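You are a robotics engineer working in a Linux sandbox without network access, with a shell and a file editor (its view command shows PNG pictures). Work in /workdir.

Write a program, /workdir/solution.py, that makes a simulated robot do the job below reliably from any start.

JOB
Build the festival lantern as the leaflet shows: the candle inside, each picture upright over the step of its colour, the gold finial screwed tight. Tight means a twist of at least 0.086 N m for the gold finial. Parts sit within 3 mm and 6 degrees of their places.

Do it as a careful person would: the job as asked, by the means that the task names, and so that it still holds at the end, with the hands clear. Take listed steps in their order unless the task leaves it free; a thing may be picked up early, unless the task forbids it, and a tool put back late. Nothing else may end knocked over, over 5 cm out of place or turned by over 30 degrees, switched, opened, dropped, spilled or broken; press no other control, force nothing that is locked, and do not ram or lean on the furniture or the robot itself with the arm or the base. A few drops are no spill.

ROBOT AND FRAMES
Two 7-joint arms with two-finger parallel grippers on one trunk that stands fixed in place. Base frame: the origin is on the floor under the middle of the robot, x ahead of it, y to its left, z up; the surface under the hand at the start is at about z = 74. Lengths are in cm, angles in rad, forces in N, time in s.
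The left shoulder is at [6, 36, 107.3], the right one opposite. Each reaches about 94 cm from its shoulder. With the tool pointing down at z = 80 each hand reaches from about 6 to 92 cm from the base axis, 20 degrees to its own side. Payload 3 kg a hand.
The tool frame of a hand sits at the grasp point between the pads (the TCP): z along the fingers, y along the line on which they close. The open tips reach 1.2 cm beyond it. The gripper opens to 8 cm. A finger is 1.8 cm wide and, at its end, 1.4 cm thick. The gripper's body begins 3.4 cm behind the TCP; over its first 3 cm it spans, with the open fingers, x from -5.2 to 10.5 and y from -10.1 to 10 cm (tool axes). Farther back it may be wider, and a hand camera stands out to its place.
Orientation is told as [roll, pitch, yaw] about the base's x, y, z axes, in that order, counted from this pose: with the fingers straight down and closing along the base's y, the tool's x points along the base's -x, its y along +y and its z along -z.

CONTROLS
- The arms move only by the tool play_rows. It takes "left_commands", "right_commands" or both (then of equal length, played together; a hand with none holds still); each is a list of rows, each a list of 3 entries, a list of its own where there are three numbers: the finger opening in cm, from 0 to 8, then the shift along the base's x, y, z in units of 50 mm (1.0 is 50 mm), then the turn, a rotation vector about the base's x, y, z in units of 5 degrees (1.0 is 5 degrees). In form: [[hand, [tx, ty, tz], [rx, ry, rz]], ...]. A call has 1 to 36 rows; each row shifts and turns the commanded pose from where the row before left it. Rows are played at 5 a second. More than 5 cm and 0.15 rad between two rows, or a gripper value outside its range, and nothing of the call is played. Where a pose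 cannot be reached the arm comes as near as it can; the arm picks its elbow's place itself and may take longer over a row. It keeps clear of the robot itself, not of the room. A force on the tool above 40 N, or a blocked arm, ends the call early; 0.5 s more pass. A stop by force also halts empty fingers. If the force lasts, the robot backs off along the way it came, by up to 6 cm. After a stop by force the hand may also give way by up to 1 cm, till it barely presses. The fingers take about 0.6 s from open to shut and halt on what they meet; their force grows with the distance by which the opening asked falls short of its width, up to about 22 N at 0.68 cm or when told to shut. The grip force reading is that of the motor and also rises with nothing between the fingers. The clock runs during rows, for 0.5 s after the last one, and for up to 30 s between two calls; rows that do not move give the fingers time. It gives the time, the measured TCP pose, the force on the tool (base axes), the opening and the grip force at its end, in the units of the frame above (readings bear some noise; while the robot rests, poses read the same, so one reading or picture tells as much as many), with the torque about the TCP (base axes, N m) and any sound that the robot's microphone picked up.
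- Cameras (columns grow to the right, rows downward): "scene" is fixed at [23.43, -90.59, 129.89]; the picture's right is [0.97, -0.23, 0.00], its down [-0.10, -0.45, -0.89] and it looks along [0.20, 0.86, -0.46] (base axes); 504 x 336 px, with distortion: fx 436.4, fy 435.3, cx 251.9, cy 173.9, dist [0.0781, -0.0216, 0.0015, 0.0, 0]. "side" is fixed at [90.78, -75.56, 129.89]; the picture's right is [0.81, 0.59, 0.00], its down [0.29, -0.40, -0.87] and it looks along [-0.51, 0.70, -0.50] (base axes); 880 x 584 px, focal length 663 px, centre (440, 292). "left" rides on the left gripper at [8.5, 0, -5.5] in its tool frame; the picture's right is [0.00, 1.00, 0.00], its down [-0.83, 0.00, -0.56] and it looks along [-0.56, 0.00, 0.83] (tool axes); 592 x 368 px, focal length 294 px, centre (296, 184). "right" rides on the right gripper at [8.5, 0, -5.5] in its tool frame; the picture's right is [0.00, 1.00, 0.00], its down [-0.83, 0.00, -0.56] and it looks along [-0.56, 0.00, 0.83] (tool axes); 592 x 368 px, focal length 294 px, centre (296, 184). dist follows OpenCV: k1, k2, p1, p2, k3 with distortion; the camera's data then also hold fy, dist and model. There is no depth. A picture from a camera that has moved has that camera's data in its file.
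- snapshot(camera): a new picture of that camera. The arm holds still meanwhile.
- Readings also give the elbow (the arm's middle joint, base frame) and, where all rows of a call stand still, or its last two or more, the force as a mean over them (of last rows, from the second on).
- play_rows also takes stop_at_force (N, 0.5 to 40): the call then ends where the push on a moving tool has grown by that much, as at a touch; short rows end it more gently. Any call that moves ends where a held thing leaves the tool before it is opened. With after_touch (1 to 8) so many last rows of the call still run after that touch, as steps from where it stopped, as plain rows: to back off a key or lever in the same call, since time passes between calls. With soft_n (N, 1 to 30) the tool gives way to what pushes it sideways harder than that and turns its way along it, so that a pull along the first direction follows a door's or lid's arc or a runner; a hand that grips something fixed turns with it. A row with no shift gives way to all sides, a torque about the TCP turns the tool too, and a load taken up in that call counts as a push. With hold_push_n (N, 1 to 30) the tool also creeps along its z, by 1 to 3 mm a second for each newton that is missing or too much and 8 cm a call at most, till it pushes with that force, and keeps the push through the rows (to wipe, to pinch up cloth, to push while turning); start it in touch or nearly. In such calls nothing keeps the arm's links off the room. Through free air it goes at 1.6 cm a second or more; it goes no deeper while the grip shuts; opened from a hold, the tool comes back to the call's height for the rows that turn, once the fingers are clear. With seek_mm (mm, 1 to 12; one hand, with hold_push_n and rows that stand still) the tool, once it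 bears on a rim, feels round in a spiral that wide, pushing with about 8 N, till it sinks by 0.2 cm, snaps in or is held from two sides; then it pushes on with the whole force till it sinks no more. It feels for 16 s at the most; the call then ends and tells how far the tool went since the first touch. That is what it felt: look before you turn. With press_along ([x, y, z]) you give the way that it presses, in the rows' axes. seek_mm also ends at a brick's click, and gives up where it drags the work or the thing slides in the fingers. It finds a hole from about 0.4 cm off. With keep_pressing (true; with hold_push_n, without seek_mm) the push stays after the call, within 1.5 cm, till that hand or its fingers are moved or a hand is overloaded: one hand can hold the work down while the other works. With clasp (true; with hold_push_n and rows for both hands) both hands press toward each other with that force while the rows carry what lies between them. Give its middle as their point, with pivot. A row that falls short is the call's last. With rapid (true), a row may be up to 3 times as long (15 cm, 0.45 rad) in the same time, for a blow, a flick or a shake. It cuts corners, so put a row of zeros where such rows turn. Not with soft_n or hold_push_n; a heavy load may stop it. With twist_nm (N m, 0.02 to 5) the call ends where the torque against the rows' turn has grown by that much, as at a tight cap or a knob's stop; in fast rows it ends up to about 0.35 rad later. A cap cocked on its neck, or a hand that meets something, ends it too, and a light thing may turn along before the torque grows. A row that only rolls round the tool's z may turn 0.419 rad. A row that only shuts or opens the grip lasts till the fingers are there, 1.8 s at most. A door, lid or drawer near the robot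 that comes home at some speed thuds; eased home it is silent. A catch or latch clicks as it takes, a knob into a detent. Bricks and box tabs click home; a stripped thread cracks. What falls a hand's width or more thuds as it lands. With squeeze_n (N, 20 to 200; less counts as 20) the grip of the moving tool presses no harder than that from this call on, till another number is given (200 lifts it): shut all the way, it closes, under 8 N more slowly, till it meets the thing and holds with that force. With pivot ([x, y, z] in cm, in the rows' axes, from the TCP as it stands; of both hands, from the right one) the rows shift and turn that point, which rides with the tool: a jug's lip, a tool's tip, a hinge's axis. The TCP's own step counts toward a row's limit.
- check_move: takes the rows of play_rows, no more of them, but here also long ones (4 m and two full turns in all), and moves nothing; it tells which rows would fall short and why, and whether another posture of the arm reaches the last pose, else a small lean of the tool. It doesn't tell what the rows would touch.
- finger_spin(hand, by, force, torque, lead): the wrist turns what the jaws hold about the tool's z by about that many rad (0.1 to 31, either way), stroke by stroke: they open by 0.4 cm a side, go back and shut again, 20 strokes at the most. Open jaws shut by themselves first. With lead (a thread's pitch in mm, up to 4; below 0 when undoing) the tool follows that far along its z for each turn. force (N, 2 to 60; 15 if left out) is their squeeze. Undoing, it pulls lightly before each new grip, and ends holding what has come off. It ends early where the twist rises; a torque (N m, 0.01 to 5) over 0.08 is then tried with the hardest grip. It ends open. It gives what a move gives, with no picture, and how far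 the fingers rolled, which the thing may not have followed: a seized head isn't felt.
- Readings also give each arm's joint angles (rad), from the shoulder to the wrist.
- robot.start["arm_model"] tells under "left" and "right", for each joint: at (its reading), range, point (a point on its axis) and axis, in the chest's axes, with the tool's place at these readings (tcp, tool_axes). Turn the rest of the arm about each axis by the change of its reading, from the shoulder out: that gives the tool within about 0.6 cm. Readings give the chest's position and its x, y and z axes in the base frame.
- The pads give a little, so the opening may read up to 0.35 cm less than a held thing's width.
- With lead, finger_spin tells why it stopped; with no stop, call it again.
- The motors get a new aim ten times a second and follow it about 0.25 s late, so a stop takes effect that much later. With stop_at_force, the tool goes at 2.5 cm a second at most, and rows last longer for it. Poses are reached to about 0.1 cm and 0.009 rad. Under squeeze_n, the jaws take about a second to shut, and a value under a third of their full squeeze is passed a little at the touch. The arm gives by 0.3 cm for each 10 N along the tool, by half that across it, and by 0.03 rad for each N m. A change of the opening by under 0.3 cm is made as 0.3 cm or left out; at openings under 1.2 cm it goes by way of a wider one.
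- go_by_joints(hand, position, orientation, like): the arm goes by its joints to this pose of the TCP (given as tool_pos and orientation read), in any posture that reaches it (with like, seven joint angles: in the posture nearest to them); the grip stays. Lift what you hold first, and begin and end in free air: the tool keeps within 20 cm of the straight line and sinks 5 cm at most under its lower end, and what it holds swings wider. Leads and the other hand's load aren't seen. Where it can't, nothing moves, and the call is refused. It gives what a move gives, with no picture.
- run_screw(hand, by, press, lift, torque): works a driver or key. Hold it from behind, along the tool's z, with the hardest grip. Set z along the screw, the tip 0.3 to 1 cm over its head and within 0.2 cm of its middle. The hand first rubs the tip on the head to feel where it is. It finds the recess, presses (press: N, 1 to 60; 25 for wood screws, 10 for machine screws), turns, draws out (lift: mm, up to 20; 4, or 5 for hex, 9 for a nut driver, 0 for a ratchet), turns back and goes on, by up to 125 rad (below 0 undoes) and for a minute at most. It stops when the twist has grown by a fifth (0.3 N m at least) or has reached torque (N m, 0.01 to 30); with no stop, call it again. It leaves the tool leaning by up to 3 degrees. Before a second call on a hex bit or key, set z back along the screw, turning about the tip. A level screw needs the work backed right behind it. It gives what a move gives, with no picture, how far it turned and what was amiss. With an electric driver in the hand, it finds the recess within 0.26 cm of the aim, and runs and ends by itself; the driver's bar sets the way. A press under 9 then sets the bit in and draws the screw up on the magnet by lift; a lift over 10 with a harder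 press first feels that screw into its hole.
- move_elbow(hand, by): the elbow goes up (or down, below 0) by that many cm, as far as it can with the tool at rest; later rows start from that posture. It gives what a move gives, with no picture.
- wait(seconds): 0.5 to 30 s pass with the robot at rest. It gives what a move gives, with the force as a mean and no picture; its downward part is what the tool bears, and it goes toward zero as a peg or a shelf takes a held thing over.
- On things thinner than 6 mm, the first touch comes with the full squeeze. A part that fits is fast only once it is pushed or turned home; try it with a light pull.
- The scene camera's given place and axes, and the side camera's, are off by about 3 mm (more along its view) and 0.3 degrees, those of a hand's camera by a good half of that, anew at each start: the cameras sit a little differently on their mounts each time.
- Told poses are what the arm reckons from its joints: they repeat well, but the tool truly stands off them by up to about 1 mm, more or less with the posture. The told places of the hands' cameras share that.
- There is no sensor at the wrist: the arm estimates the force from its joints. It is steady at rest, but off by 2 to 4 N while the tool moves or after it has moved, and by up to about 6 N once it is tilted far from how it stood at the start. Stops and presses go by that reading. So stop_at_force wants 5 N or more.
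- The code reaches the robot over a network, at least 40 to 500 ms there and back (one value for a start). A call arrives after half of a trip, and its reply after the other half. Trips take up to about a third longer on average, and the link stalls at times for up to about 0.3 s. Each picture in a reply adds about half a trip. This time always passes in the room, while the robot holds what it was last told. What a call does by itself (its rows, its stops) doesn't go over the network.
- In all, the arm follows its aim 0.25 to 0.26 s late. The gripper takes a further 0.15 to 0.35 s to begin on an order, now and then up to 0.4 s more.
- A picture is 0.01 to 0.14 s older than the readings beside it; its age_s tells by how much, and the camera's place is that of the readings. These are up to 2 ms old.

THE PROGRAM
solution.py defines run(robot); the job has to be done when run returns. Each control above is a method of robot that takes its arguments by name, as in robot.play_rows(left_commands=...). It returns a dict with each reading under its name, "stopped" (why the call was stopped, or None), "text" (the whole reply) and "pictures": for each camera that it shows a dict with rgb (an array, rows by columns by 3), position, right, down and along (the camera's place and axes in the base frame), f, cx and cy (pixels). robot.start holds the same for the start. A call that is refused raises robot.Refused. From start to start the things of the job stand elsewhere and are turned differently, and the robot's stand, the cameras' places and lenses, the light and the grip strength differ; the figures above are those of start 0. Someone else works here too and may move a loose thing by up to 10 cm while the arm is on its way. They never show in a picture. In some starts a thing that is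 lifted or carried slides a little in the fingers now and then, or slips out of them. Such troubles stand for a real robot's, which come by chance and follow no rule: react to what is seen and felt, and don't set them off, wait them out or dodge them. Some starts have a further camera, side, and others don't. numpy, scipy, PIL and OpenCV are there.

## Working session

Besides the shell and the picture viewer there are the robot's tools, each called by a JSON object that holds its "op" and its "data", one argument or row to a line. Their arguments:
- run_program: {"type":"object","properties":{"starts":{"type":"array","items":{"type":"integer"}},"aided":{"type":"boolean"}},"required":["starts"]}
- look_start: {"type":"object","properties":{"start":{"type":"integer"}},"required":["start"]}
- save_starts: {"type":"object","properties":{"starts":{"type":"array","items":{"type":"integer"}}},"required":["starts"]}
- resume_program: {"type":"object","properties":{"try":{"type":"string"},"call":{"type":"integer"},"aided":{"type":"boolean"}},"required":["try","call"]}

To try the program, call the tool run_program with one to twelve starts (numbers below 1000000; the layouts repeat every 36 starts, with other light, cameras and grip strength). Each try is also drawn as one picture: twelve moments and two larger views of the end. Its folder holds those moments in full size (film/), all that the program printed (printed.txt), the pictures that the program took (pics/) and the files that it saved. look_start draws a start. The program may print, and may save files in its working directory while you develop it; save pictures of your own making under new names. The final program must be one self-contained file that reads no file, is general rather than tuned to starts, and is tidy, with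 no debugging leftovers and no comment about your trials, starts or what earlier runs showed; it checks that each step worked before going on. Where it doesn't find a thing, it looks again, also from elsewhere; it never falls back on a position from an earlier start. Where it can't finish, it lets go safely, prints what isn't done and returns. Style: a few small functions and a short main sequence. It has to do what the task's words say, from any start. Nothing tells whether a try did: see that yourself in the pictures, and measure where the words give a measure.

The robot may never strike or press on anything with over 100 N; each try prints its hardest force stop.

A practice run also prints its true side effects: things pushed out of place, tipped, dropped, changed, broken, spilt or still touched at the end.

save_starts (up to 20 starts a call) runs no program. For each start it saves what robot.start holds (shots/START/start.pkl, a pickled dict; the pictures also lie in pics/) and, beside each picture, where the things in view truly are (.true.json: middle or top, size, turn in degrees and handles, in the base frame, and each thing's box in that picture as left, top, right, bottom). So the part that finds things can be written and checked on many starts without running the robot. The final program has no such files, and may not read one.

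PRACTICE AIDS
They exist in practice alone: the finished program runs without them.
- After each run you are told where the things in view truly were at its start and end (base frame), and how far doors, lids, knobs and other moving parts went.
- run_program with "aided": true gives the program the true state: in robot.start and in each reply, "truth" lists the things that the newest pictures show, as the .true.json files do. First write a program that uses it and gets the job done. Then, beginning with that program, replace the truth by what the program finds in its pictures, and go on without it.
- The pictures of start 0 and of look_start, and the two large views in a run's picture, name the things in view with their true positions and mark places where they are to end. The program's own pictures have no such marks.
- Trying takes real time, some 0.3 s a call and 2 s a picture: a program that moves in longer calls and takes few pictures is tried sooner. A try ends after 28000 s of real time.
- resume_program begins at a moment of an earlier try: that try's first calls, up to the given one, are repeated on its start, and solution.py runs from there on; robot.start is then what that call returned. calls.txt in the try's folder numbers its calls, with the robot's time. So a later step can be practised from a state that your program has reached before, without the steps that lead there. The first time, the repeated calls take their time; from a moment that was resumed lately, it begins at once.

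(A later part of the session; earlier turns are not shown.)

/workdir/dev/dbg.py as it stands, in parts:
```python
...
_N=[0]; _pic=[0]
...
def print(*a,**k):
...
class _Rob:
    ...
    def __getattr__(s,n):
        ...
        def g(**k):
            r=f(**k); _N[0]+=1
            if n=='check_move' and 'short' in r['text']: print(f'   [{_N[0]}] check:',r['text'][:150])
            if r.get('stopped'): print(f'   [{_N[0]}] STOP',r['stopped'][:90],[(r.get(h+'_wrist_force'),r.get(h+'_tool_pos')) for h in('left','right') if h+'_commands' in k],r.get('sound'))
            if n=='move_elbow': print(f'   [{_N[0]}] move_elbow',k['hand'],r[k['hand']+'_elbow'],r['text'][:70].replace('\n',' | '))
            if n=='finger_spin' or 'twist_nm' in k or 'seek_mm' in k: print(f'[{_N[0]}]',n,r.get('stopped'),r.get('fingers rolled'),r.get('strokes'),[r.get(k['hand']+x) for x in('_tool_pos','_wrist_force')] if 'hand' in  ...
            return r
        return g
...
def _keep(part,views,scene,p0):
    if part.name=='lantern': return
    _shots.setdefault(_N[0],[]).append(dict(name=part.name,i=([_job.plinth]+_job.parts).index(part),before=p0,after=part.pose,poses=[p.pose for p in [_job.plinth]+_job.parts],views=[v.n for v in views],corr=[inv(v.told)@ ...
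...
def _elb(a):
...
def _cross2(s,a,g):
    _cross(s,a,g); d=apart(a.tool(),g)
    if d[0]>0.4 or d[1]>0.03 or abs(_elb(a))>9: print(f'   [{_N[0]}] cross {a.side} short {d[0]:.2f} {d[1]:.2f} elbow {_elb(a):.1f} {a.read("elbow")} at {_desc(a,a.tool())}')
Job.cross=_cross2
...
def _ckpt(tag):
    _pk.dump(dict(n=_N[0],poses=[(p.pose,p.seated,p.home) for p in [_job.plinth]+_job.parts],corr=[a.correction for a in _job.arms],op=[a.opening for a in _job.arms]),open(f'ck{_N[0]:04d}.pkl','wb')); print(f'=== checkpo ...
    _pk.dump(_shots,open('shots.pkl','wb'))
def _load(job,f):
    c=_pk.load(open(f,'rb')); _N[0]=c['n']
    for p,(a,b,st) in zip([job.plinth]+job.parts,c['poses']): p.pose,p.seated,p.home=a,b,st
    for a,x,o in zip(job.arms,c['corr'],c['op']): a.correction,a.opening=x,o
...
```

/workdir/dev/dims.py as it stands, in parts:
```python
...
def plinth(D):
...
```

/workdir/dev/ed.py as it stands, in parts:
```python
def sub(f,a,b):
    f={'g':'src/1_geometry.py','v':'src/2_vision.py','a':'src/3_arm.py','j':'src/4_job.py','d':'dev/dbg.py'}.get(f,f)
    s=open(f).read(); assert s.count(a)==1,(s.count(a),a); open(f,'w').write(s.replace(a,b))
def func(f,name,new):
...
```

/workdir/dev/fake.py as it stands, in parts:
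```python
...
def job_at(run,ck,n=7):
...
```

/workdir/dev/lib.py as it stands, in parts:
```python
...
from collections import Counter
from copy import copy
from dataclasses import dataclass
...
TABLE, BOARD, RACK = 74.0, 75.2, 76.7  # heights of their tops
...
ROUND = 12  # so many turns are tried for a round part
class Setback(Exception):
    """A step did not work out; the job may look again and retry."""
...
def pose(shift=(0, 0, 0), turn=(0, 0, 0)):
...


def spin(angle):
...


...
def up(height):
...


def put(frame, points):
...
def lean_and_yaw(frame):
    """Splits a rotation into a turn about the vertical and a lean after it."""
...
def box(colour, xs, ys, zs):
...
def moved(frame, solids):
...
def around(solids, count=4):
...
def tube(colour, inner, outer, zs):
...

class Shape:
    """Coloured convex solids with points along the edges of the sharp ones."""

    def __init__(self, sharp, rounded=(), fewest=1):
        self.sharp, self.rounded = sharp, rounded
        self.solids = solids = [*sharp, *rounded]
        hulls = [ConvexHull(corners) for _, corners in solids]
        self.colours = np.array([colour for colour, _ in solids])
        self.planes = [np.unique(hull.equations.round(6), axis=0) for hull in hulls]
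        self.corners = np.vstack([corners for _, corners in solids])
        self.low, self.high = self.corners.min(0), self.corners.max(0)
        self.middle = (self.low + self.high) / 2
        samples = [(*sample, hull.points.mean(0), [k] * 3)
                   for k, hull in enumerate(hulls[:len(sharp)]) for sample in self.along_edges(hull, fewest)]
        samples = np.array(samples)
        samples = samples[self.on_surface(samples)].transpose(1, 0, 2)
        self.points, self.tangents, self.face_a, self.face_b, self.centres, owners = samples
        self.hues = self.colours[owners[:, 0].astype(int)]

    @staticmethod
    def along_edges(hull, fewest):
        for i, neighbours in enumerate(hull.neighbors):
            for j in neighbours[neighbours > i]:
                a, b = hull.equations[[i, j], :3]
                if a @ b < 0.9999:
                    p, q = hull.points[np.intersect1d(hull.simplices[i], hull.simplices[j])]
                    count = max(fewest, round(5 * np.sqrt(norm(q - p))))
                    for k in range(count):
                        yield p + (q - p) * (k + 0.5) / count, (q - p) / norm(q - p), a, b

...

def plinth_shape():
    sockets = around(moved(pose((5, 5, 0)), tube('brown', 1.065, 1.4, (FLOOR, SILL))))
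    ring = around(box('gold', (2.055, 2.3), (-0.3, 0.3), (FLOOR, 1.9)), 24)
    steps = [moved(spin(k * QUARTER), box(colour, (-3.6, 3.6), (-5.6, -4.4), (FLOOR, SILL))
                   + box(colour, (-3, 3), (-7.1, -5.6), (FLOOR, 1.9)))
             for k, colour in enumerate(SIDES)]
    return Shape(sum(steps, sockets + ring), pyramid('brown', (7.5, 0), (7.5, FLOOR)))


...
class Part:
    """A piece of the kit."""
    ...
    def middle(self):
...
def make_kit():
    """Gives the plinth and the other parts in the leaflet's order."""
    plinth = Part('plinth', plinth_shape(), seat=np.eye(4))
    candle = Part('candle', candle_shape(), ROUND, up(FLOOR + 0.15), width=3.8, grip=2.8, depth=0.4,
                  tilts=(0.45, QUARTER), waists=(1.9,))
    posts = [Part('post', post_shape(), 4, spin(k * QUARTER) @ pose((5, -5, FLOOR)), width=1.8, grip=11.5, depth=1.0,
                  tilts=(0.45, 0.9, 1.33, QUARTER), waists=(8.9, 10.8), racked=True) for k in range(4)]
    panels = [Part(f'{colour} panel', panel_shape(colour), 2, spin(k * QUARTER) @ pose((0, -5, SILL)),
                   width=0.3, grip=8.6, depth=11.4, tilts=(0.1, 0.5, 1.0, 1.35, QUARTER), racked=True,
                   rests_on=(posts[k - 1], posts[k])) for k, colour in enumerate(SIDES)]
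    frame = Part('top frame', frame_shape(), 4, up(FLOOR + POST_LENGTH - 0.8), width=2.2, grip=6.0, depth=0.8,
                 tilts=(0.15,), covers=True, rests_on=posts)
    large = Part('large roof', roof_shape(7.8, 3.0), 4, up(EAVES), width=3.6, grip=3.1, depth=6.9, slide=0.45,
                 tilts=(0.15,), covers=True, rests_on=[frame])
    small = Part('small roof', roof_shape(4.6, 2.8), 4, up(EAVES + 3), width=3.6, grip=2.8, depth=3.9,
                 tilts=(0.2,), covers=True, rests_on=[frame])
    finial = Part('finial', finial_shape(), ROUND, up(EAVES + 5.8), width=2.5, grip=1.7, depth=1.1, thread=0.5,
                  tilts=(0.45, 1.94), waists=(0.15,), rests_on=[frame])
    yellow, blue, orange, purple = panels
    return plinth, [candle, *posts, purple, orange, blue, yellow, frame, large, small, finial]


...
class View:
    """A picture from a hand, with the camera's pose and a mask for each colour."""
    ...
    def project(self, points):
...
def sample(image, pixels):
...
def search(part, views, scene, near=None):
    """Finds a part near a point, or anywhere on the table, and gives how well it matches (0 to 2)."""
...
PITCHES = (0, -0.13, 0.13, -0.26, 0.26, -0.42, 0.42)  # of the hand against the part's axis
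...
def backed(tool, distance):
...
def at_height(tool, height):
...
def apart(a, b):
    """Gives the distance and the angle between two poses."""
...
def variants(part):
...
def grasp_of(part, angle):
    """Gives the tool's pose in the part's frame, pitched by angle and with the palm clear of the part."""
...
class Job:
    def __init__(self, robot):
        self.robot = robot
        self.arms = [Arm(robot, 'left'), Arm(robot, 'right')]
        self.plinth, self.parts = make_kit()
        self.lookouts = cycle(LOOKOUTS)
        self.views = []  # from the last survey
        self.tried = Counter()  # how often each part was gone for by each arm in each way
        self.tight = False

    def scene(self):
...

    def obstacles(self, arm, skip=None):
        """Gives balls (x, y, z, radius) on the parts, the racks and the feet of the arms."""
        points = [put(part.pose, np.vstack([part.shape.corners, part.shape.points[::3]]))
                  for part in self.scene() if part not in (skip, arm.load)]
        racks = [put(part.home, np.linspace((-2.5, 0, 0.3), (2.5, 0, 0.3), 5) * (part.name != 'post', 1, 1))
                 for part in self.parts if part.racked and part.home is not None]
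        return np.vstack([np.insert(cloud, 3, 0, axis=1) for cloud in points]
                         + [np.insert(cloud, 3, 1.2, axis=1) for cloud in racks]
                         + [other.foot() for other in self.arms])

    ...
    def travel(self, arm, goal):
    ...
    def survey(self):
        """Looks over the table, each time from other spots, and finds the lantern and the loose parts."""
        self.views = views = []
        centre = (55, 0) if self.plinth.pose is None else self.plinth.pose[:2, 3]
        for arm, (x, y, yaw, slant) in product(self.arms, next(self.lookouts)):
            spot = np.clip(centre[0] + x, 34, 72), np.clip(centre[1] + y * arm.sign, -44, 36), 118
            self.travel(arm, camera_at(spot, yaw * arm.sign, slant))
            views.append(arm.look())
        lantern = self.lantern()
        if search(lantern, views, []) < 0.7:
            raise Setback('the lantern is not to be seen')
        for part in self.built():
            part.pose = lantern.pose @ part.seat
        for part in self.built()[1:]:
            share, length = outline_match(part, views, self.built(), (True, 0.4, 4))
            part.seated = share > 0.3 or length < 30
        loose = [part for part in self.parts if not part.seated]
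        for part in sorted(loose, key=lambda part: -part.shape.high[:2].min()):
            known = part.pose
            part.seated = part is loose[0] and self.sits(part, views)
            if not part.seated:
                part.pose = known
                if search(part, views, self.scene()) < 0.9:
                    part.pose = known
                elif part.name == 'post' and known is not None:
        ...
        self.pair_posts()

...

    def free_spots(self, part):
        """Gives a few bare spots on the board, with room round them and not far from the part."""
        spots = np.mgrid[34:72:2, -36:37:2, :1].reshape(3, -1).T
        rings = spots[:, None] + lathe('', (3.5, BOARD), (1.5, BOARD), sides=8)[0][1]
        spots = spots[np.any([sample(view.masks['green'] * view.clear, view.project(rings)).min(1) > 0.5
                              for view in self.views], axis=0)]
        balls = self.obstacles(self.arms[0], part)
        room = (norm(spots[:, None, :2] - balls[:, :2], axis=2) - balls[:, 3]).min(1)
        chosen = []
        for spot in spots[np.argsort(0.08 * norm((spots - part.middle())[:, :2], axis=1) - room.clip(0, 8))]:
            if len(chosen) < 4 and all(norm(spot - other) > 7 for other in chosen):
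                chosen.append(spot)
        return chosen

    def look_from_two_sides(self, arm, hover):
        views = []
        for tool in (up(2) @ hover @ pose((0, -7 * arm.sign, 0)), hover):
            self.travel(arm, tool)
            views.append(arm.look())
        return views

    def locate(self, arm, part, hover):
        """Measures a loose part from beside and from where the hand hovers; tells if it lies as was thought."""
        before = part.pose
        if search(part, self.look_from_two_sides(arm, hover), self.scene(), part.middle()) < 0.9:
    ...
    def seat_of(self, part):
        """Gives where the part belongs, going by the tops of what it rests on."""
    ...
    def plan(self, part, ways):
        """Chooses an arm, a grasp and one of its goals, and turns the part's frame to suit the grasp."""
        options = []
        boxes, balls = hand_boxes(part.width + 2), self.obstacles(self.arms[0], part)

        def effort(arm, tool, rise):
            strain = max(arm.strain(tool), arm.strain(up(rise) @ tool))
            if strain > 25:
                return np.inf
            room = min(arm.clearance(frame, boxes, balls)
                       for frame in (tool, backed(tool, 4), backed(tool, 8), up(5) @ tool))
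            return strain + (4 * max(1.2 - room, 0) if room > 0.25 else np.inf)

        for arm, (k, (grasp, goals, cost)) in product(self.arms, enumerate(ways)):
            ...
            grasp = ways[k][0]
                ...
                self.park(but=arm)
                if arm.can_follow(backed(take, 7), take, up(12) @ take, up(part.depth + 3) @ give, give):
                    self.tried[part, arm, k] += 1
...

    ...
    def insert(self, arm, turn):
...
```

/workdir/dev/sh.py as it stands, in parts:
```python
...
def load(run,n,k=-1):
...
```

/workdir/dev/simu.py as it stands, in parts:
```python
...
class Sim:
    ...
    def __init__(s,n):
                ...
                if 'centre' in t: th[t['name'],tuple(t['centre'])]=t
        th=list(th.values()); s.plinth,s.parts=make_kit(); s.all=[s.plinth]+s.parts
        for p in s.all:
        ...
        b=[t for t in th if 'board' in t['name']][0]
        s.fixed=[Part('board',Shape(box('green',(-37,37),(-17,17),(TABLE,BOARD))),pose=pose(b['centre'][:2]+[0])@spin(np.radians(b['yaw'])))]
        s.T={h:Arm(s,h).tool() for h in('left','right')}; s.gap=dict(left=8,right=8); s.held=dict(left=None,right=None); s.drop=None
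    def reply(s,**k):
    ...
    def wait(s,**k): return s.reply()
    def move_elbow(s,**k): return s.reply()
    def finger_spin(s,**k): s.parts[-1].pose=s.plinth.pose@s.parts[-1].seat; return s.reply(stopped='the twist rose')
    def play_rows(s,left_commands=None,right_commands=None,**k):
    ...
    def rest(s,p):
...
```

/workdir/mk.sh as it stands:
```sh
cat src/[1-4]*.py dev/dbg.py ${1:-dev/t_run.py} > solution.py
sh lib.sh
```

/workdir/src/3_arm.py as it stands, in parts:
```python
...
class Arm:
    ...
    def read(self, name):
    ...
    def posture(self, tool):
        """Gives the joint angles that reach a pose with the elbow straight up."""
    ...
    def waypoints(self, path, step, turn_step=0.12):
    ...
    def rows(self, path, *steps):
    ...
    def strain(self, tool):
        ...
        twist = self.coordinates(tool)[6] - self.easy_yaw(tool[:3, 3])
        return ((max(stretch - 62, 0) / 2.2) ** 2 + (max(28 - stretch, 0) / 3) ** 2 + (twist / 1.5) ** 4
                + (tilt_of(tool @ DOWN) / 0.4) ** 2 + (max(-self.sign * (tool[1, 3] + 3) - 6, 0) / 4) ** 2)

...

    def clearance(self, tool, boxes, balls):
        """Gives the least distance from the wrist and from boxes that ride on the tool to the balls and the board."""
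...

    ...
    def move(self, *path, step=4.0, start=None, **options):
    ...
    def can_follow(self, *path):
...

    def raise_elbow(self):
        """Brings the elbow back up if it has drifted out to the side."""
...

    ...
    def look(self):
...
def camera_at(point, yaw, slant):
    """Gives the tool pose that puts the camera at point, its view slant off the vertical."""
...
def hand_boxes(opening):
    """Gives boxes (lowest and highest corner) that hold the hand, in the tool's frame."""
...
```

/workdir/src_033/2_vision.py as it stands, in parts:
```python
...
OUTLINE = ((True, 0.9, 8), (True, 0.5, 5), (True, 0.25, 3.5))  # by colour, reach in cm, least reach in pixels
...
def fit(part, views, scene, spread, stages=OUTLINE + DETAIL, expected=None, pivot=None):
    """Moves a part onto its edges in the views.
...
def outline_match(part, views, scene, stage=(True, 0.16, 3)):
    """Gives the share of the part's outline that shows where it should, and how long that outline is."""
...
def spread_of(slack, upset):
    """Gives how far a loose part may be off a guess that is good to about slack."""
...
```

```bash
cd /workdir; grep "STOP" runs/041_start33/log.txt | cut -c1-220; python - <<'E'
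import glob,pickle,cv2,numpy as np
ims=[]
for run,n,key in (('015_start7',191,'orange'),('030_start3',246,'yellow'),('033_start3',180,'orange'),('033_start6',235,'purple')):
    best=None
    for f in sorted(glob.glob(f'runs/{run}/v*.pkl')):
        k=int(f[-8:-4])
        if n<k<n+14:
            p,g=pickle.load(open(f,'rb')); th=p.get('truth') or []
            th=th['things'] if isinstance(th,dict) else th
            t=[t for t in th if key in t['name']]
            if t:
                c=np.array(t[0]['centre'])-p['position']; px=np.array([c@p['right'],c@p['down']])/(c@p['along'])*p['f']+(296,184)
                sc=np.abs(px-(296,184)).max()
                if best is None or sc<best[0]: best=sc,p,px,t[0],[x['centre'] for x in th if 'board' in x['name']]
    if best:
        _,p,px,t,b=best; print(run,t['centre'],t['yaw'],t['tilt'],t.get('size'),b)
        im=cv2.getRectSubPix(np.uint8(p['rgb']),(240,200),tuple(map(float,px))); ims.append(cv2.resize(im,None,fx=1.6,fy=1.6)[:,:,::-1])
    else: print(run,'none')
cv2.imwrite('/tmp/m.png',np.hstack(ims))
E
```

```text
   [6] STOP stopped in row 6 (right hand): the force on the tool changed by as much as was asked; the  [([-2.3, -2.1, 1.1], [54.47, -20.87, 76.75])] None
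   [16] STOP stopped in row 13 (right hand): the force on the tool changed by as much as was asked; the [([-2.2, -0.7, 0.0], [59.51, -20.82, 76.76])] None
   [31] STOP stopped in row 5 (right hand): the force on the tool passed its limit at 40 N (the reading [([-2.4, -1.0, 2.3], [58.68, -20.96, 76.24])] None
   [41] STOP stopped in row 7 (right hand): the force on the tool changed by as much as was asked; the  [([-2.3, -0.6, 2.6], [53.2, -20.82, 76.75])] None
015_start7 [41.3, -30.7, 76.4] 12.0 92 [8.8, 0.3, 10.5] []
030_start3 [31.6, -21.5, 80.4] 0.0 6 [8.8, 0.3, 10.5] [[41.8, -6.0, 75.3]]
033_start3 [28.6, -34.5, 81.7] -1.0 33 [8.8, 0.3, 10.5] [[41.8, -6.0, 75.3]]
033_start6 [45.3, -32.1, 75.8] 90.0 87 [8.8, 0.3, 10.5] [[42.5, 3.8, 75.3]]
```

View /tmp/m.png

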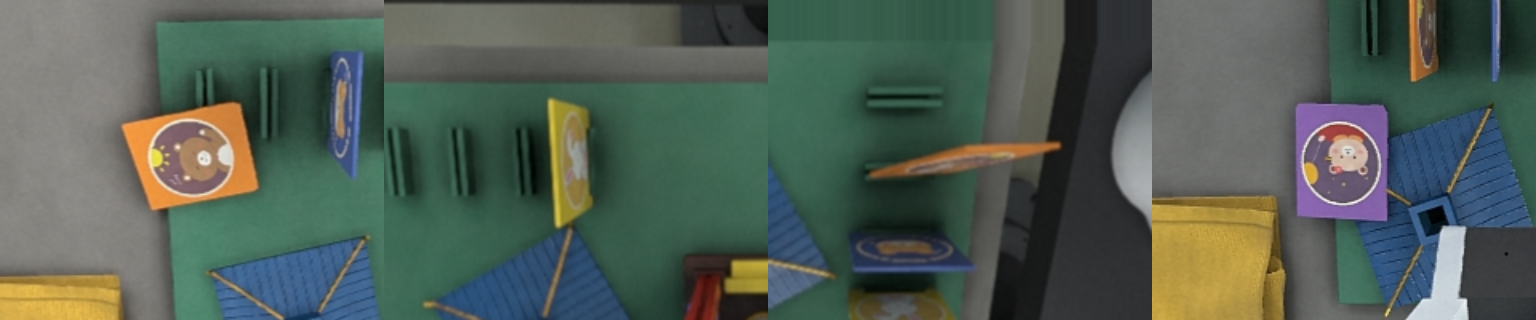

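```bash
cd /workdir; python - <<'E'
import sys,glob,pickle,cv2,numpy as np
sys.path.insert(0,'dev'); from lib import *
# rectified top views of the racks at z=76.6 in board coordinates
out=[]
for (cx,cy) in ((-10,-27.2),(-9,20.5)):
    c=[]
    for f in sorted(glob.glob('runs/033_start5/v*.pkl')):
        p,g=pickle.load(open(f,'rb')); th=p.get('truth') or []; th=th['things'] if isinstance(th,dict) else th
        b=[t for t in th if 'board' in t['name']]
        if b: B=pose(b[0]['centre'][:2]+[0])@spin(np.radians(b[0]['yaw']+90)); break
    for f in sorted(glob.glob('runs/033_start5/v*.pkl')):
        if int(f[-8:-4])<(200 if cy<0 else 70): continue
        p,g=pickle.load(open(f,'rb')); v=View(p,g,np.eye(4)); q=put(B,(cx,cy,76.6)); px=v.project(q); d=norm(q-v.camera[:3,3])
        if (abs(px-(296,150))<(230,120)).all(): c.append((d,f,v))
    c.sort(key=lambda t:t[0])
    for d,f,v in c[:2]:
        gy,gx=np.mgrid[-4:4:.02,-4:4:.02]; P=put(B,np.stack([gx+cx,gy+cy,gx*0+76.6],-1)); im=sample(v.image,v.project(P))
        im=np.uint8(np.clip(im*1.6,0,255))[:,:,::-1].copy()
        for k in range(0,400,50): cv2.line(im,(k,0),(k,12),(0,0,255)); cv2.line(im,(0,k),(12,k),(0,0,255))
        cv2.drawMarker(im,(200,200),(0,0,255),0,8); out.append(im); print(f,round(d,1))
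cv2.imwrite('/tmp/m.png',np.hstack(out))
E
```

```text
runs/033_start5/v0217.pkl 19.0
runs/033_start5/v0220.pkl 20.4
runs/033_start5/v0095.pkl 15.7
runs/033_start5/v0097.pkl 15.8
```

View /tmp/m.png

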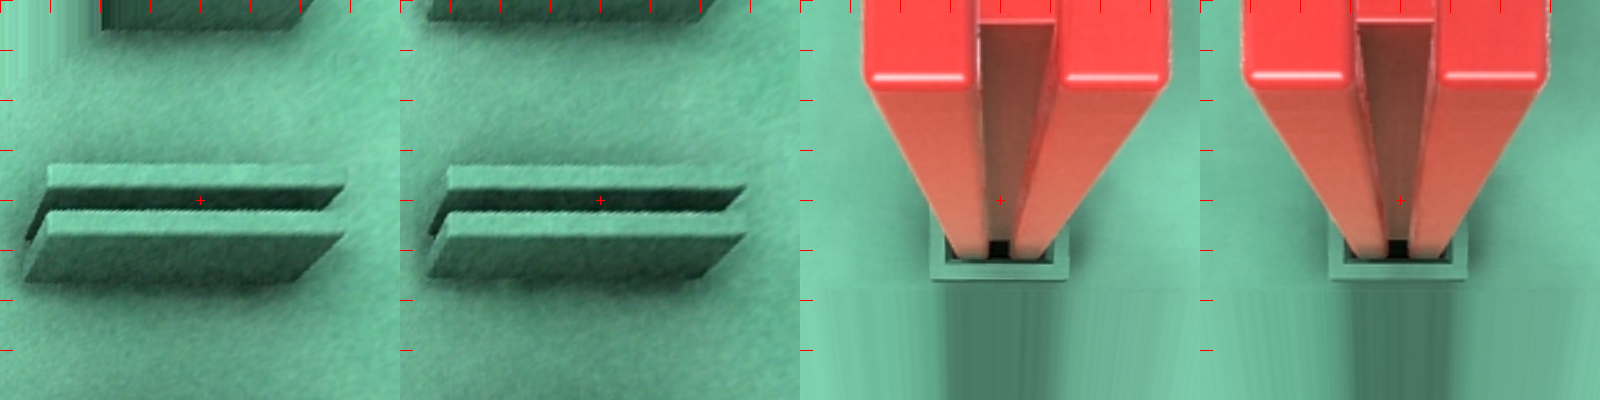

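```bash
cd /workdir; cp -r src src_041; cat > /tmp/e.py <<'E'
import sys; sys.path.insert(0,'dev'); from ed import *
sub('g','''        self.hues = self.colours[owners[:, 0].astype(int)]
''','''        self.hues = self.colours[owners[:, 0].astype(int)]
        wire = np.vstack([np.linspace(p, q, 2 + int(norm(q - p) / 0.7)) for hull in hulls for p, q, _, _ in edges_of(hull)])
        wire = wire[np.argsort(-wire[:, 2])]
        self.wire = wire[np.unique((wire / 0.5).round(), axis=0, return_index=True)[1]]
''')
func('g','along_edges','''
    def along_edges(hull, fewest):
        for p, q, a, b in edges_of(hull):
            count = max(fewest, round(5 * np.sqrt(norm(q - p))))
            for k in range(count):
                yield p + (q - p) * (k + 0.5) / count, (q - p) / norm(q - p), a, b
''')
sub('g','''class Shape:''','''def edges_of(hull):
    """Gives the ends of each edge of a convex solid and the normals of the faces that meet there."""
    for i, neighbours in enumerate(hull.neighbors):
        for j in neighbours[neighbours > i]:
            a, b = hull.equations[[i, j], :3]
            if a @ b < 0.9999:
                yield *hull.points[np.intersect1d(hull.simplices[i], hull.simplices[j])], a, b


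class Shape:''')
sub('g','''

def plinth_shape():''','''SLOTS = [pose((-10, -16 - 5.6 * k, 0)) for k in range(4)]  # of the panel rack, on the board
SOCKETS = [pose((-9, 14.5 + 6 * k, 0)) for k in range(4)]


def board_shape():
    slot, socket = around(box('green', (-3, 3), (0.25, 0.7), (0, 1.4)), 2), tube('green', 1.1, 1.4, (0, 1.1))
    racks = [moved(place, slot) for place in SLOTS] + [moved(place, socket) for place in SOCKETS]
    return Shape(sum(racks, box('green', (-17, 17), (-37, 37), (TABLE - BOARD, 0))))


def plinth_shape():''')
sub('g','''    """Gives the plinth and the other parts in the leaflet's order."""
''','''    """Gives the board, the plinth and the other parts in the leaflet's order."""
    board = Part('board', board_shape(), ROUND)
''')
sub('g','return plinth, [candle','return board, plinth, [candle')

# arm
func('a','clearance',''); func('a','foot',''); func('a','swing','')
func('a','raise_elbow','''
    def straighten(self):
        """Brings the elbow back up, with the tool in its place, if it has drifted out to the side."""
        tool = self.tool()
        across = np.cross(self.wrist(tool) - self.shoulder, (0, 0, 1))
        if abs((self.read('elbow') - self.shoulder) @ across) > 5 * norm(across):
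            with suppress(self.robot.Refused):
                self.note(self.robot.go_by_joints(
                    hand=self.side, position=self.read('tool_pos').tolist(),
                    orientation=self.read('orientation').tolist(), like=self.posture(tool).tolist()))
''')
func('a','play','''
    def note(self, readings):
        """Keeps new readings, and makes sure that what was held is still there."""
        self.readings = readings
        if self.load and self.read('finger_gap') < max(self.load.width - 0.6, 0.1):
            part, self.load = self.load, None
            part.pose = self.tool() @ self.hold
            raise Setback(f'the {part.name} left the fingers')

    def play(self, rows, **options):
        """Plays the rows and tells whether they ran to their end."""
        for k in range(0, len(rows), 36):
            self.note(self.robot.play_rows(**{f'{self.side}_commands': rows[k:k + 36]}, **options))
            if self.readings['stopped']:
                return False
        return True
''')
sub('g','from copy import copy','from contextlib import suppress\nfrom copy import copy')
sub('a','''(max(28 - stretch, 0) / 3) ** 2 + (twist / 1.5) ** 4
                + (tilt_of''','''(max(28 - stretch, 0) / 3) ** 2 + 25 * (stretch < 21.5)
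                + (twist / 1.5) ** 4 + (tilt_of''')
open('src/3_arm.py','a').write('''

class Room:
    """What a hand has to keep clear of: points on the edges of things, and balls (x, y, z, radius) for the rest."""
    WALL = np.array([(0, 1052, 15, 1000)])  # on the board's left, as near as it may be
    LEAFLET = np.array([(22.5 + 0.73 * z, y, z, 2) for y in range(-8, 52, 3) for z in range(0, 26, 3)])

    def __init__(self, board, things, arms):
        self.board = board
        self.points = np.vstack([put(thing.pose, thing.shape.wire) for thing in (board, *things)])
        bounds = np.vstack([self.WALL, self.LEAFLET])
        feet = [(*arm.shoulder[:2], z, 9) for arm in arms for z in np.linspace(TABLE, arm.shoulder[2], 9)]
        self.balls = np.vstack([np.c_[put(board.pose, bounds[:, :3]), bounds[:, 3]], feet])

    def floor(self, points):
        """Gives the height of the board or the table under each point."""
        over = abs(put(inv(self.board.pose), points)) < self.board.shape.high
        return np.where(over[..., 0] & over[..., 1], BOARD, TABLE)

    def headroom(self, arm, tool, boxes):
        """Gives the least distance from the wrist and from boxes that ride on the tool to the things and the floor."""
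        corners = put(tool, np.where(CUBE[:, None], boxes[:, 1], boxes[:, 0]))
        wrist = arm.wrist(tool)
        return min(distances(put(inv(tool), self.points), boxes).min(), (corners[..., 2] - self.floor(corners)).min(),
                   norm(self.points - wrist, axis=1).min(initial=wrist[2] - BOARD) - 7.5)

    def effort(self, arm, tools, opening):
        """Rates how awkward and how cramped these poses are; infinite if one of them won't do."""
        strain, boxes, gap = max(map(arm.strain, tools)), hand_boxes(opening), np.inf
        for tool in tools:
            if strain > 25 or gap < 0.2:
                break
            to_balls = distances(put(inv(tool), self.balls[:, :3]), boxes) - self.balls[:, 3]
            gap = min(gap, self.headroom(arm, tool, boxes), to_balls.min())
        return np.inf if strain > 25 or gap < 0.2 else strain + 4 * max(1.2 - gap, 0)


CUBE = np.array(list(product((False, True), repeat=3)))


def distances(points, boxes):
    """Gives the distance from each point to the nearest of the boxes."""
    outside = np.maximum(np.maximum(boxes[:, :1] - points, points - boxes[:, 1:]), 0)
    return np.sqrt(np.einsum('bpk,bpk->bp', outside, outside).min(0))
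''')

# job
sub('j','self.plinth, self.parts = make_kit()','self.board, self.plinth, self.parts = make_kit()')
func('j','obstacles','''
    def room(self, *skip):
        return Room(self.board, [part for part in self.scene() if part not in skip], self.arms)
''')
func('j','cross','''
    def route(self, arm, goal):
        """Gives the ends of the lowest safe way across to above the goal."""
        start, boxes = arm.tool(), hand_boxes(8)
        if self.board.pose is None:
            return start, goal
        if arm.load:
            held = put(arm.hold, arm.load.shape.corners)
            boxes = np.vstack([boxes, [[held.min(0), held.max(0)]]])
        room = self.room(arm.load)
        for height in [*np.arange(goal[2, 3], 116, 1.5), 116]:
            leg = at_height(start, height), at_height(goal, height)
            if all(room.headroom(arm, tool, boxes) > 1.8 for tool in arm.waypoints(leg, 2, 0.2)):
                break
        return leg

    def cross(self, arm, goal):
        """Goes up, across, and down to the goal."""
        leg, step = self.route(arm, goal), 3 if arm.load else 4
        arrived = arm.move(*leg, step=step)
        arm.straighten()
        if not arrived or (apart(arm.tool(), goal)[0] > 0.4 and not arm.move(goal, step=step)):
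            raise Setback(f'the {arm.side} arm was stopped on its way')
''')
sub('j','''            self.travel(arm, camera_at(spot, yaw * arm.sign, slant))
            views.append(arm.look())
        lantern = self.lantern()
''','''            self.travel(arm, camera_at(spot, yaw * arm.sign, slant))
            views.append(arm.look(8))
        board, lantern = copy(self.board), self.lantern()
        if search(board, views, []) < 0.7:
            raise Setback('the board is not to be seen')
        self.board = board
''')
sub('j','arm.look(8)','arm.look()')
sub('j','''            self.travel(arm, camera_at(spot, yaw * arm.sign, slant))
''','''            arm.opening = 8
            self.travel(arm, camera_at(spot, yaw * arm.sign, slant))
''')
func('j','free_spots','''
    def free_spots(self, part):
        """Gives a few bare spots on the board, with room round them and not far from the part."""
        spots = put(self.board.pose, np.mgrid[-12:13:2, -32:33:2, :1].reshape(3, -1).T) * (1, 1, 0)
        points = self.room(part).points
        room = norm(spots[:, None, :2] - points[points[:, 2] > BOARD + 0.1, :2], axis=2).min(1)
        chosen = []
        for spot in spots[np.argsort(0.08 * norm((spots - part.middle())[:, :2], axis=1) - room.clip(0, 8))]:
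            if len(chosen) < 4 and all(norm(spot - other) > 7 for other in chosen):
                chosen.append(spot)
        return chosen
''')
sub('j',"        self.views = []  # from the last survey\n","")
sub('j',"self.views = views = []","views = []")
func('j','look_from_two_sides','''
    def look_from_two_sides(self, arm, hover):
        room, views = self.room(), []
        asides = {y: up(2) @ hover @ pose((0, y * arm.sign, 0)) for y in (-7, 7, -4, 4)}
        best = min(asides, key=lambda y: room.effort(arm, [asides[y]], 8) - abs(y))
        for tool in (asides[best], hover):
            self.travel(arm, tool)
            views.append(arm.look())
        return views
''')
sub('j','''        options = []
        boxes, balls = hand_boxes(part.width + 2), self.obstacles(self.arms[0], part)

        def effort(arm, tool, rise):
            strain = max(arm.strain(tool), arm.strain(up(rise) @ tool))
            if strain > 25:
                return np.inf
            room = min(arm.clearance(frame, boxes, balls)
                       for frame in (tool, backed(tool, 4), backed(tool, 8), up(5) @ tool))
            return strain + (4 * max(1.2 - room, 0) if room > 0.25 else np.inf)
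''','''        options, room = [], self.room(part)

        def effort(arm, tool, rise):
            return room.effort(arm, [tool, backed(tool, 4), backed(tool, 8), up(5) @ tool, up(rise) @ tool], part.width + 2)
''')
sub('j','''arm.can_follow(backed(take, 7), take, up(12) @ take,''','''arm.can_follow(*self.route(arm, backed(take, 7)), take, up(12) @ take,''')
sub('d','''            if n=='move_elbow': print(f'   [{_N[0]}] move_elbow',k['hand'],r[k['hand']+'_elbow'],r['text'][:70].replace('\\n',' | '))
''','''            if n=='go_by_joints': print(f'   [{_N[0]}] swing',k['hand'],r[k['hand']+'_elbow'],'moved',round(norm(np.array(k['position'])-r[k['hand']+'_tool_pos']),2))
''')
sub('d',"abs(_elb(a))>9","abs(_elb(a))>6")
sub('d',"if part.name=='lantern': return","if part.name in('lantern','board'): return")
sub('d',"corr=[a.correction for a in _job.arms],op","board=_job.board.pose,corr=[a.correction for a in _job.arms],op")
sub('d',"_N[0]=c['n']\n","_N[0]=c['n']; job.board.pose=c.get('board')\n")
sub('dev/simu.py',"s.plinth,s.parts=make_kit()","s.board,s.plinth,s.parts=make_kit()")
sub('dev/simu.py',"s.fixed=[Part('board',Shape(box('green',(-37,37),(-17,17),(TABLE,BOARD))),pose=pose(b['centre'][:2]+[0])@spin(np.radians(b['yaw'])))]","s.board.pose=pose(b['centre'][:2]+[BOARD])@spin(np.radians(b['yaw']+90)); s.fixed=[s.board]")
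sub('dev/simu.py',"    def move_elbow(s,**k): return s.reply()\n","    def go_by_joints(s,**k): return s.reply()\n")
E
python /tmp/e.py; sh mk.sh; cat dev/resurvey.py; (OMP_NUM_THREADS=1 S=a python dev/simu.py 0 > /tmp/a.txt 2>&1 & OMP_NUM_THREADS=1 S=b python dev/simu.py 1 > /tmp/b.txt 2>&1; wait); tail -n 5 /tmp/a.txt /tmp/b.txt; grep -h "plan\|search board" runs/sim[ab]/log.txt | cut -c1-190
```

```text
# resurvey.py run ckpt_before ckpt_survey: repeats a survey offline
from fake import *
import re
def replay(run,before,n):
    d=glob.glob(f'runs/{run}*')[0]
    j=job_at(run,before or n)
    if not before:
        for p in [j.plinth]+j.parts: p.pose=None
    ns=sorted(k for k in (int(f[-8:-4]) for f in glob.glob(d+'/v*.pkl')) if k<=n)[-4:]
    pics=[pickle.load(open(f'{d}/v{k:04d}.pkl','rb')) for k in ns]
    it=iter(pics); j.travel=lambda a,g:None
    for a in j.arms: a.look=lambda a=a:View(*next(it),a.correction)
    th={}
    for p,g in pics:
        t=p.get('truth') or []; t=t['things'] if isinstance(t,dict) else t
        for x in t: th[x['name'],tuple(x.get('centre',()))]=x
    return j,list(th.values())
if __name__=='__main__':
    j,th=replay(sys.argv[1],int(sys.argv[2]),int(sys.argv[3])); s0=S.search
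    def s1(part,*a,**k):
        t=time.time(); r=s0(part,*a,**k); x=nearest_truth(part,th)
        print(f'{part.name:13s} {r:.2f} {time.time()-t:.1f}s tilt {np.degrees(tilt_of(part.pose)):.1f}',(part.middle()-x['centre'],x['tilt']) if x else ''); return r
    S.search=s1
    try: j.survey()
    except Setback as e: print(e)
    print([p.name for p in j.parts if p.seated])
==> /tmp/a.txt <==
Setback: no hand can bring the purple panel to its place.
Setback: no hand can bring the purple panel to its place.
Setback: no hand can bring the purple panel to its place.
tight False cpu 177
off seat: [('purple panel', np.float64(41.12)), ('orange panel', np.float64(34.45)), ('blue panel', np.float64(23.19)), ('yellow panel', np.float64(19.57)), ('top frame', np.float64(25.69)), ('large roof', np.float64(26.63)), ('small roof', np.float64(43.28)), ('finial', np.float64(32.11))]

==> /tmp/b.txt <==
    sim=Sim(int(sys.argv[1])); Arm.calibrate=lambda a:None; TRIES=3; _catch=KeyboardInterrupt
  File "/workdir/dev/simu.py", line 20, in __init__
    b=[t for t in th if 'board' in t['name']][0]
      ~~~~~~~~~~~~~~~~~~~~~~~~~~~~~~~~~~~~~~~^^^
IndexError: list index out of range
   [12] search board 1.01 at [42.461 14.931 75.39 ] tilt 0.4 yaw -0.0
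[13] plan candle: right take [27.1 20.7 78. ] lean 7 yaw 9 strain 22.0 give [48.5 -6.2 80.2] lean 7 yaw 90 strain 0.1
[37] plan post: left take [33.5  8.3 86.7] lean 0 yaw -90 strain 0.0 give [ 43.5 -11.2  88.6] lean 0 yaw -90 strain 0.3
[58] plan post: left take [33.5 14.3 86.7] lean 0 yaw -90 strain 0.3 give [ 53.5 -11.2  88.6] lean 0 yaw -90 strain 0.3
[81] plan post: left take [33.5 26.3 86.8] lean 8 yaw -0 strain 3.1 give [53.5 -1.2 88.7] lean 7 yaw -90 strain 0.1
[102] plan post: left take [33.5 20.3 86.7] lean 0 yaw -91 strain 2.9 give [43.5 -1.2 88.6] lean 0 yaw -90 strain 0.0
[124] plan SETBACK no hand can bring the purple panel to its place
   [133] search board 1.43 at [42.502 -6.218 75.316] tilt 0.0 yaw 0.0
[133] plan SETBACK no hand can bring the purple panel to its place
   [143] search board 1.40 at [42.508 -6.202 75.323] tilt 0.1 yaw 0.0
[143] plan SETBACK no hand can bring the purple panel to its place
[13] plan candle: right take [32.5  1.3 77.9] lean 0 yaw 97 strain 0.0 give [48.6  2.  80.1] lean 0 yaw 75 strain 0.0
[34] plan post: left take [33.5 36.3 86.9] lean 15 yaw -1 strain 1.9 give [52.1  8.1 88.8] lean 15 yaw -75 strain 0.4
[54] plan post: left take [33.5 30.3 86.7] lean 0 yaw -91 strain 8.5 give [42.5  5.5 88.6] lean 0 yaw -75 strain 0.0
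[76] plan post: left take [33.5 18.3 86.7] lean 0 yaw -90 strain 1.8 give [45.  -4.1 88.6] lean 0 yaw -75 strain 0.0
[98] plan post: left take [33.5 24.3 86.8] lean 7 yaw -1 strain 2.5 give [54.7 -1.5 88.7] lean 7 yaw -75 strain 0.1
[119] plan purple panel: right take [ 32.5 -29.   83.8] lean 8 yaw -0 strain 5.2 give [49.9 -2.8 86.8] lean 7 yaw 15 strain 0.5
[144] plan orange panel: right take [ 32.5 -23.4  83.7] lean 0 yaw -0 strain 6.3 give [43.8  0.7 86.6] lean 0 yaw 105 strain 0.0
[169] plan blue panel: right take [ 32.5 -17.8  83.7] lean 0 yaw -1 strain 2.9 give [47.3  6.8 86.7] lean 0 yaw 15 strain 1.5
[194] plan yellow panel: right take [ 32.5 -12.2  83.7] lean 0 yaw 0 strain 1.2 give [53.4  3.3 86.7] lean 0 yaw 105 strain 0.0
[222] plan top frame: left take [51.  21.6 81.3] lean 0 yaw -90 strain 0.0 give [48.6  2.  94.7] lean 0 yaw -75 strain 0.0
[245] plan large roof: right take [ 49.9 -23.3  78.3] lean 0 yaw 19 strain 0.1 give [48.6  2.  93.5] lean 0 yaw 105 strain 0.0
[270] plan small roof: left take [45.  42.6 76.9] lean 9 yaw -49 strain 0.2 give [48.6  2.  95.8] lean 0 yaw -75 strain 0.0
[277] plan small roof: left take [46.3 41.2 78. ] lean 3 yaw -42 strain 0.0 give [48.6  2.  95.9] lean 7 yaw -75 strain 0.1
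[301] plan finial: left take [23.3 -0.  75.6] lean 12 yaw -25 strain 1.2 give [52.6 30.9 76.9] lean 46 yaw -60 strain 4.0
[320] plan finial: left take [52.  32.  76.9] lean 0 yaw -60 strain 0.0 give [48.6  2.  97.5] lean 0 yaw -75 strain 0.0
[325] plan finial: left take [52.1 31.4 78.3] lean 13 yaw -39 strain 0.3 give [48.6  2.  97.6] lean 7 yaw -75 strain 0.1
[346] plan finial: left take [51.9 31.5 78. ] lean 28 yaw -48 strain 1.5 give [48.6  2.  97.5] lean 0 yaw -75 strain 0.0
[351] plan finial: left take [52.6 30.9 76.8] lean 34 yaw -45 strain 2.3 give [47.3 23.2 76.9] lean 25 yaw -60 strain 1.2
[356] plan finial: left take [52.6 30.9 76.7] lean 23 yaw -60 strain 1.0 give [48.1 29.9 76.9] lean 31 yaw -60 strain 1.8
[375] plan finial: left take [48. 30. 77.] lean 7 yaw -60 strain 0.1 give [48.6  2.  97.6] lean 7 yaw -75 strain 0.1
```

```bash
cd /workdir; cat > /tmp/e.py <<'E'
import sys; sys.path.insert(0,'dev'); from ed import *
open('src/2_vision.py','a').write('''

def find_board(board, views):
    """Lays the board over the green that the views show, and gives the share of its outline that matches."""
    grid = np.dstack(np.meshgrid(np.arange(10, 100, 0.5), np.arange(-60, 65, 0.5), BOARD))
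    green = sum(sample((view.masks['green'] - 0.4) * view.clear, view.project(grid)) for view in views)
    cover = cv2.blur(green.clip(-0.4, 0.4), tuple(np.int32(4 * board.shape.high[:2])))
    board.pose = pose(grid.reshape(-1, 3)[cover.argmax()])
    for stages in (OUTLINE[:1] * 3, OUTLINE):
        fit(board, views, [], spread_of(1, False), stages)
    return outline_match(board, views, [], (True, 0.4, 4))[0]
''')
sub('j',"search(board, views, []) < 0.7","find_board(board, views) < 0.3")
sub('g',"Part('board', board_shape(), ROUND)","Part('board', board_shape())")
sub('dev/simu.py',"b=[t for t in th if 'board' in t['name']][0]","b=([t for t in th if 'board' in t['name']]+[dict(centre=list(s.plinth.pose[:3,3]-(6,0,0)),yaw=-90)])[0]")
sub('a','''        corners = put(tool, np.where(CUBE[:, None], boxes[:, 1], boxes[:, 0]))
        wrist = arm.wrist(tool)
        return min(distances(put(inv(tool), self.points), boxes).min(), (corners[..., 2] - self.floor(corners)).min(),
                   norm(self.points - wrist, axis=1).min(initial=wrist[2] - BOARD) - 7.5)
''','''        corners, wrist = put(tool, np.where(CUBE[:, None], boxes[:, 1], boxes[:, 0])), arm.wrist(tool)
        near = self.points[((self.points > corners.min((0, 1)) - 2) & (self.points < corners.max((0, 1)) + 8)).all(1)]
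        return min(distances(put(inv(tool), near), boxes).min(initial=9), (corners[..., 2] - self.floor(corners)).min(),
                   norm(near - wrist, axis=1).min(initial=wrist[2] - BOARD) - 7.5)
''')
E
python /tmp/e.py; sh mk.sh; cat dev/fake.py; cat > /tmp/t.py <<'E'
import sys,glob,pickle,time; sys.path.insert(0,'dev'); from lib import *
B,pl,parts=make_kit(); print([(p.name,len(p.shape.wire)) for p in [B,pl]+parts])
for d in sorted(glob.glob('runs/033_*')+glob.glob('runs/030_*')):
    L=open(d+'/log.txt').read().split('\n'); cks=[int(l.split()[2]) for l in L if l.startswith('=== ') and 'survey' in l][:3]
    fs=sorted(glob.glob(d+'/v*.pkl')); b=None
    for f in fs[:8]:
        th=pickle.load(open(f,'rb'))[0].get('truth') or []; th=th['things'] if isinstance(th,dict) else th
        b=b or next((t for t in th if 'board' in t['name']),None)
    for n in cks:
        vs=[View(*pickle.load(open(f,'rb')),np.eye(4)) for f in [f for f in fs if int(f[-8:-4])<=n][-4:]]
        t=time.time(); s=find_board(B,vs); print(d[5:],n,f'{s:.2f} {time.time()-t:.1f}s',(B.pose[:2,3]-b['centre'][:2]).round(2) if b else B.pose[:2,3],round(np.degrees(lean_and_yaw(B.pose)[1]),1),b and b['yaw']+90)
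E
python /tmp/t.py
```

```text
from off import *
class Fake:
    Refused=KeyError
    def __init__(s,n=7): s.start=pickle.load(open(f'shots/{n}/start.pkl','rb'))
    def check_move(s,**k): return {'text':''}
def job_at(run,ck,n=7):
    j=Job(Fake(n)); c=pickle.load(open(glob.glob(f'runs/{run}*')[0]+f'/ck{ck:04d}.pkl','rb'))
    for p,(a,b,st) in zip([j.plinth]+j.parts,c['poses']): p.pose,p.seated,p.home=a,b,st
    for a,x in zip(j.arms,c['corr']): a.correction=x
    j.park=lambda but=None:None
    return j
[('board', 1312), ('plinth', 930), ('candle', 155), ('post', 255), ('post', 255), ('post', 255), ('post', 255), ('purple panel', 57), ('orange panel', 57), ('blue panel', 57), ('yellow panel', 57), ('top frame', 515), ('large roof', 697), ('small roof', 467), ('finial', 125)]
030_start0 14 0.73 0.1s [0.05 0.14] -0.0 0.0
030_start0 101 0.79 0.2s [0.04 0.16] -0.1 0.0
030_start0 183 0.76 0.2s [0.08 0.16] -0.1 0.0
030_start2 14 0.77 0.2s [0.12 0.08] 0.7 1.0
030_start3 14 0.87 0.1s [ 0.16 -0.07] 0.2 0.0
030_start3 255 0.89 0.2s [ 0.11 -0.01] 0.2 0.0
030_start3 270 0.87 0.2s [ 0.14 -0.04] 0.2 0.0
030_start5 14 0.78 0.2s [-0.18  0.1 ] -0.9 -1.0
030_start5 228 0.90 0.2s [-0.09  0.09] -1.0 -1.0
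030_start5 249 0.81 0.2s [-0.16  0.1 ] -1.0 -1.0
033_start0 14 0.73 0.2s [0.09 0.17] -0.1 0.0
033_start0 99 0.76 0.2s [-0.01  0.28] 0.0 0.0
033_start1 14 0.80 0.1s [0.22 0.08] 0.8 1.0
033_start1 24 0.76 0.2s [0.05 0.24] 0.7 1.0
033_start1 34 0.79 0.2s [0.1  0.24] 0.7 1.0
033_start3 14 0.87 0.1s [ 0.18 -0.07] 0.2 0.0
033_start3 192 0.82 0.2s [0.06 0.47] 0.5 0.0
033_start3 202 0.85 0.2s [ 0.12 -0.07] 0.3 0.0
033_start30 14 0.74 0.2s [-0.36 -0.01] -0.0 0.0
033_start30 149 0.65 0.2s [-0.09 -0.32] 0.1 0.0
033_start30 284 0.70 0.2s [-0.29 -0.13] 0.1 0.0
033_start33 14 0.77 0.2s [ 0.11 -0.27] -0.8 -1.0
033_start5 14 0.78 0.2s [-0.15  0.11] -0.9 -1.0
033_start6 14 0.88 0.2s [ 0.19 -0.05] 0.2 0.0
033_start6 61 0.86 0.2s [0.07 0.18] -0.0 0.0
033_start6 130 0.85 0.2s [0.09 0.21] 0.0 0.0
033_start8 14 0.72 0.2s [-0.05 -0.09] -1.6 -2.0
```

```bash
cd /workdir; python - <<'E'
import sys; sys.path.insert(0,'dev'); from ed import *
sub('dev/fake.py',"    j.park=","    j.board.pose=c.get('board')\n    j.park=")
E
cat > /tmp/t.py <<'E'
import sys; sys.path.insert(0,'dev'); from fake import *
j=job_at('sima',int(sorted(glob.glob('runs/sima/ck*'))[-1][-8:-4]),0); p=j.parts[5]; room=j.room(p); a=j.arms[1]
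seat=up(.5)@j.seat_of(p)
for ang in PITCHES:
    g=grasp_of(p,ang); o=[]
    for T in [p.pose@t@g for t in variants(p)]+[seat@t@g for t in variants(p)]:
        o.append(f'{norm(a.wrist(T)-a.shoulder):.1f}/{a.strain(T):.1f}/{room.headroom(a,T,hand_boxes(2.3)):.2f}/{(distances(put(inv(T),room.balls[:,:3]),hand_boxes(2.3))-room.balls[:,3]).min():.1f}')
    print(ang,o)
E
python /tmp/t.py; grep -h "plan purple\|plan orange" runs/03[03]_start{0,3,33}/log.txt 2>/dev/null| cut -c1-170
```

```text
0 ['18.1/35.9/1.50/7.1', '18.1/43.1/1.50/10.5', '46.1/1.5/1.20/11.7', '46.1/0.9/1.20/16.0']
-0.13 ['15.8/41.6/1.18/5.6', '20.7/38.3/1.18/12.2', '48.3/1.6/0.55/10.6', '44.1/1.0/0.55/16.6']
0.13 ['20.7/31.0/1.18/7.7', '15.8/48.9/1.18/7.3', '44.1/1.6/0.60/13.0', '48.3/1.0/0.60/15.3']
-0.26 ['14.1/47.0/0.78/3.7', '23.5/10.0/0.79/13.5', '50.5/2.0/0.00/9.7', '42.3/1.3/0.00/16.6']
0.26 ['23.5/2.7/0.79/8.3', '14.1/54.3/0.78/3.7', '42.3/2.0/0.00/14.3', '50.5/1.3/0.00/14.6']
-0.42 ['12.5/52.7/0.65/-1.2', '27.3/8.5/0.65/14.4', '53.6/2.6/0.00/8.9', '40.2/2.0/0.00/17.1']
0.42 ['27.3/1.2/0.65/9.6', '12.5/60.0/0.65/-1.2', '40.2/2.6/0.00/16.5', '53.6/2.0/0.00/14.0']
[150] plan purple panel: right take [ 32.5 -39.   83.9] lean 8 yaw 0 strain 6.1 give [48.4 -1.  86.6] lean 8 yaw 1 strain 1.0
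[184] plan orange panel: right take [ 32.5 -33.4  83.9] lean 7 yaw -0 strain 6.3 give [53.5 -6.1 86.8] lean 7 yaw 90 strain 0.1
[157] plan purple panel: right take [ 32.  -39.   83.9] lean 7 yaw 1 strain 7.1 give [48.  -0.8 86.8] lean 8 yaw 180 strain 1.6
[183] plan orange panel: right take [ 32.  -33.3  83.9] lean 7 yaw 0 strain 7.1 give [52.9 -5.9 86.8] lean 7 yaw 90 strain 0.1
[138] plan purple panel: right take [ 32.  -39.   83.9] lean 7 yaw 0 strain 7.0 give [47.6 -0.9 86.7] lean 8 yaw -0 strain 1.1
[165] plan orange panel: right take [ 32.  -33.3  83.9] lean 7 yaw 0 strain 7.1 give [52.9 -5.9 86.9] lean 8 yaw 90 strain 0.1
```

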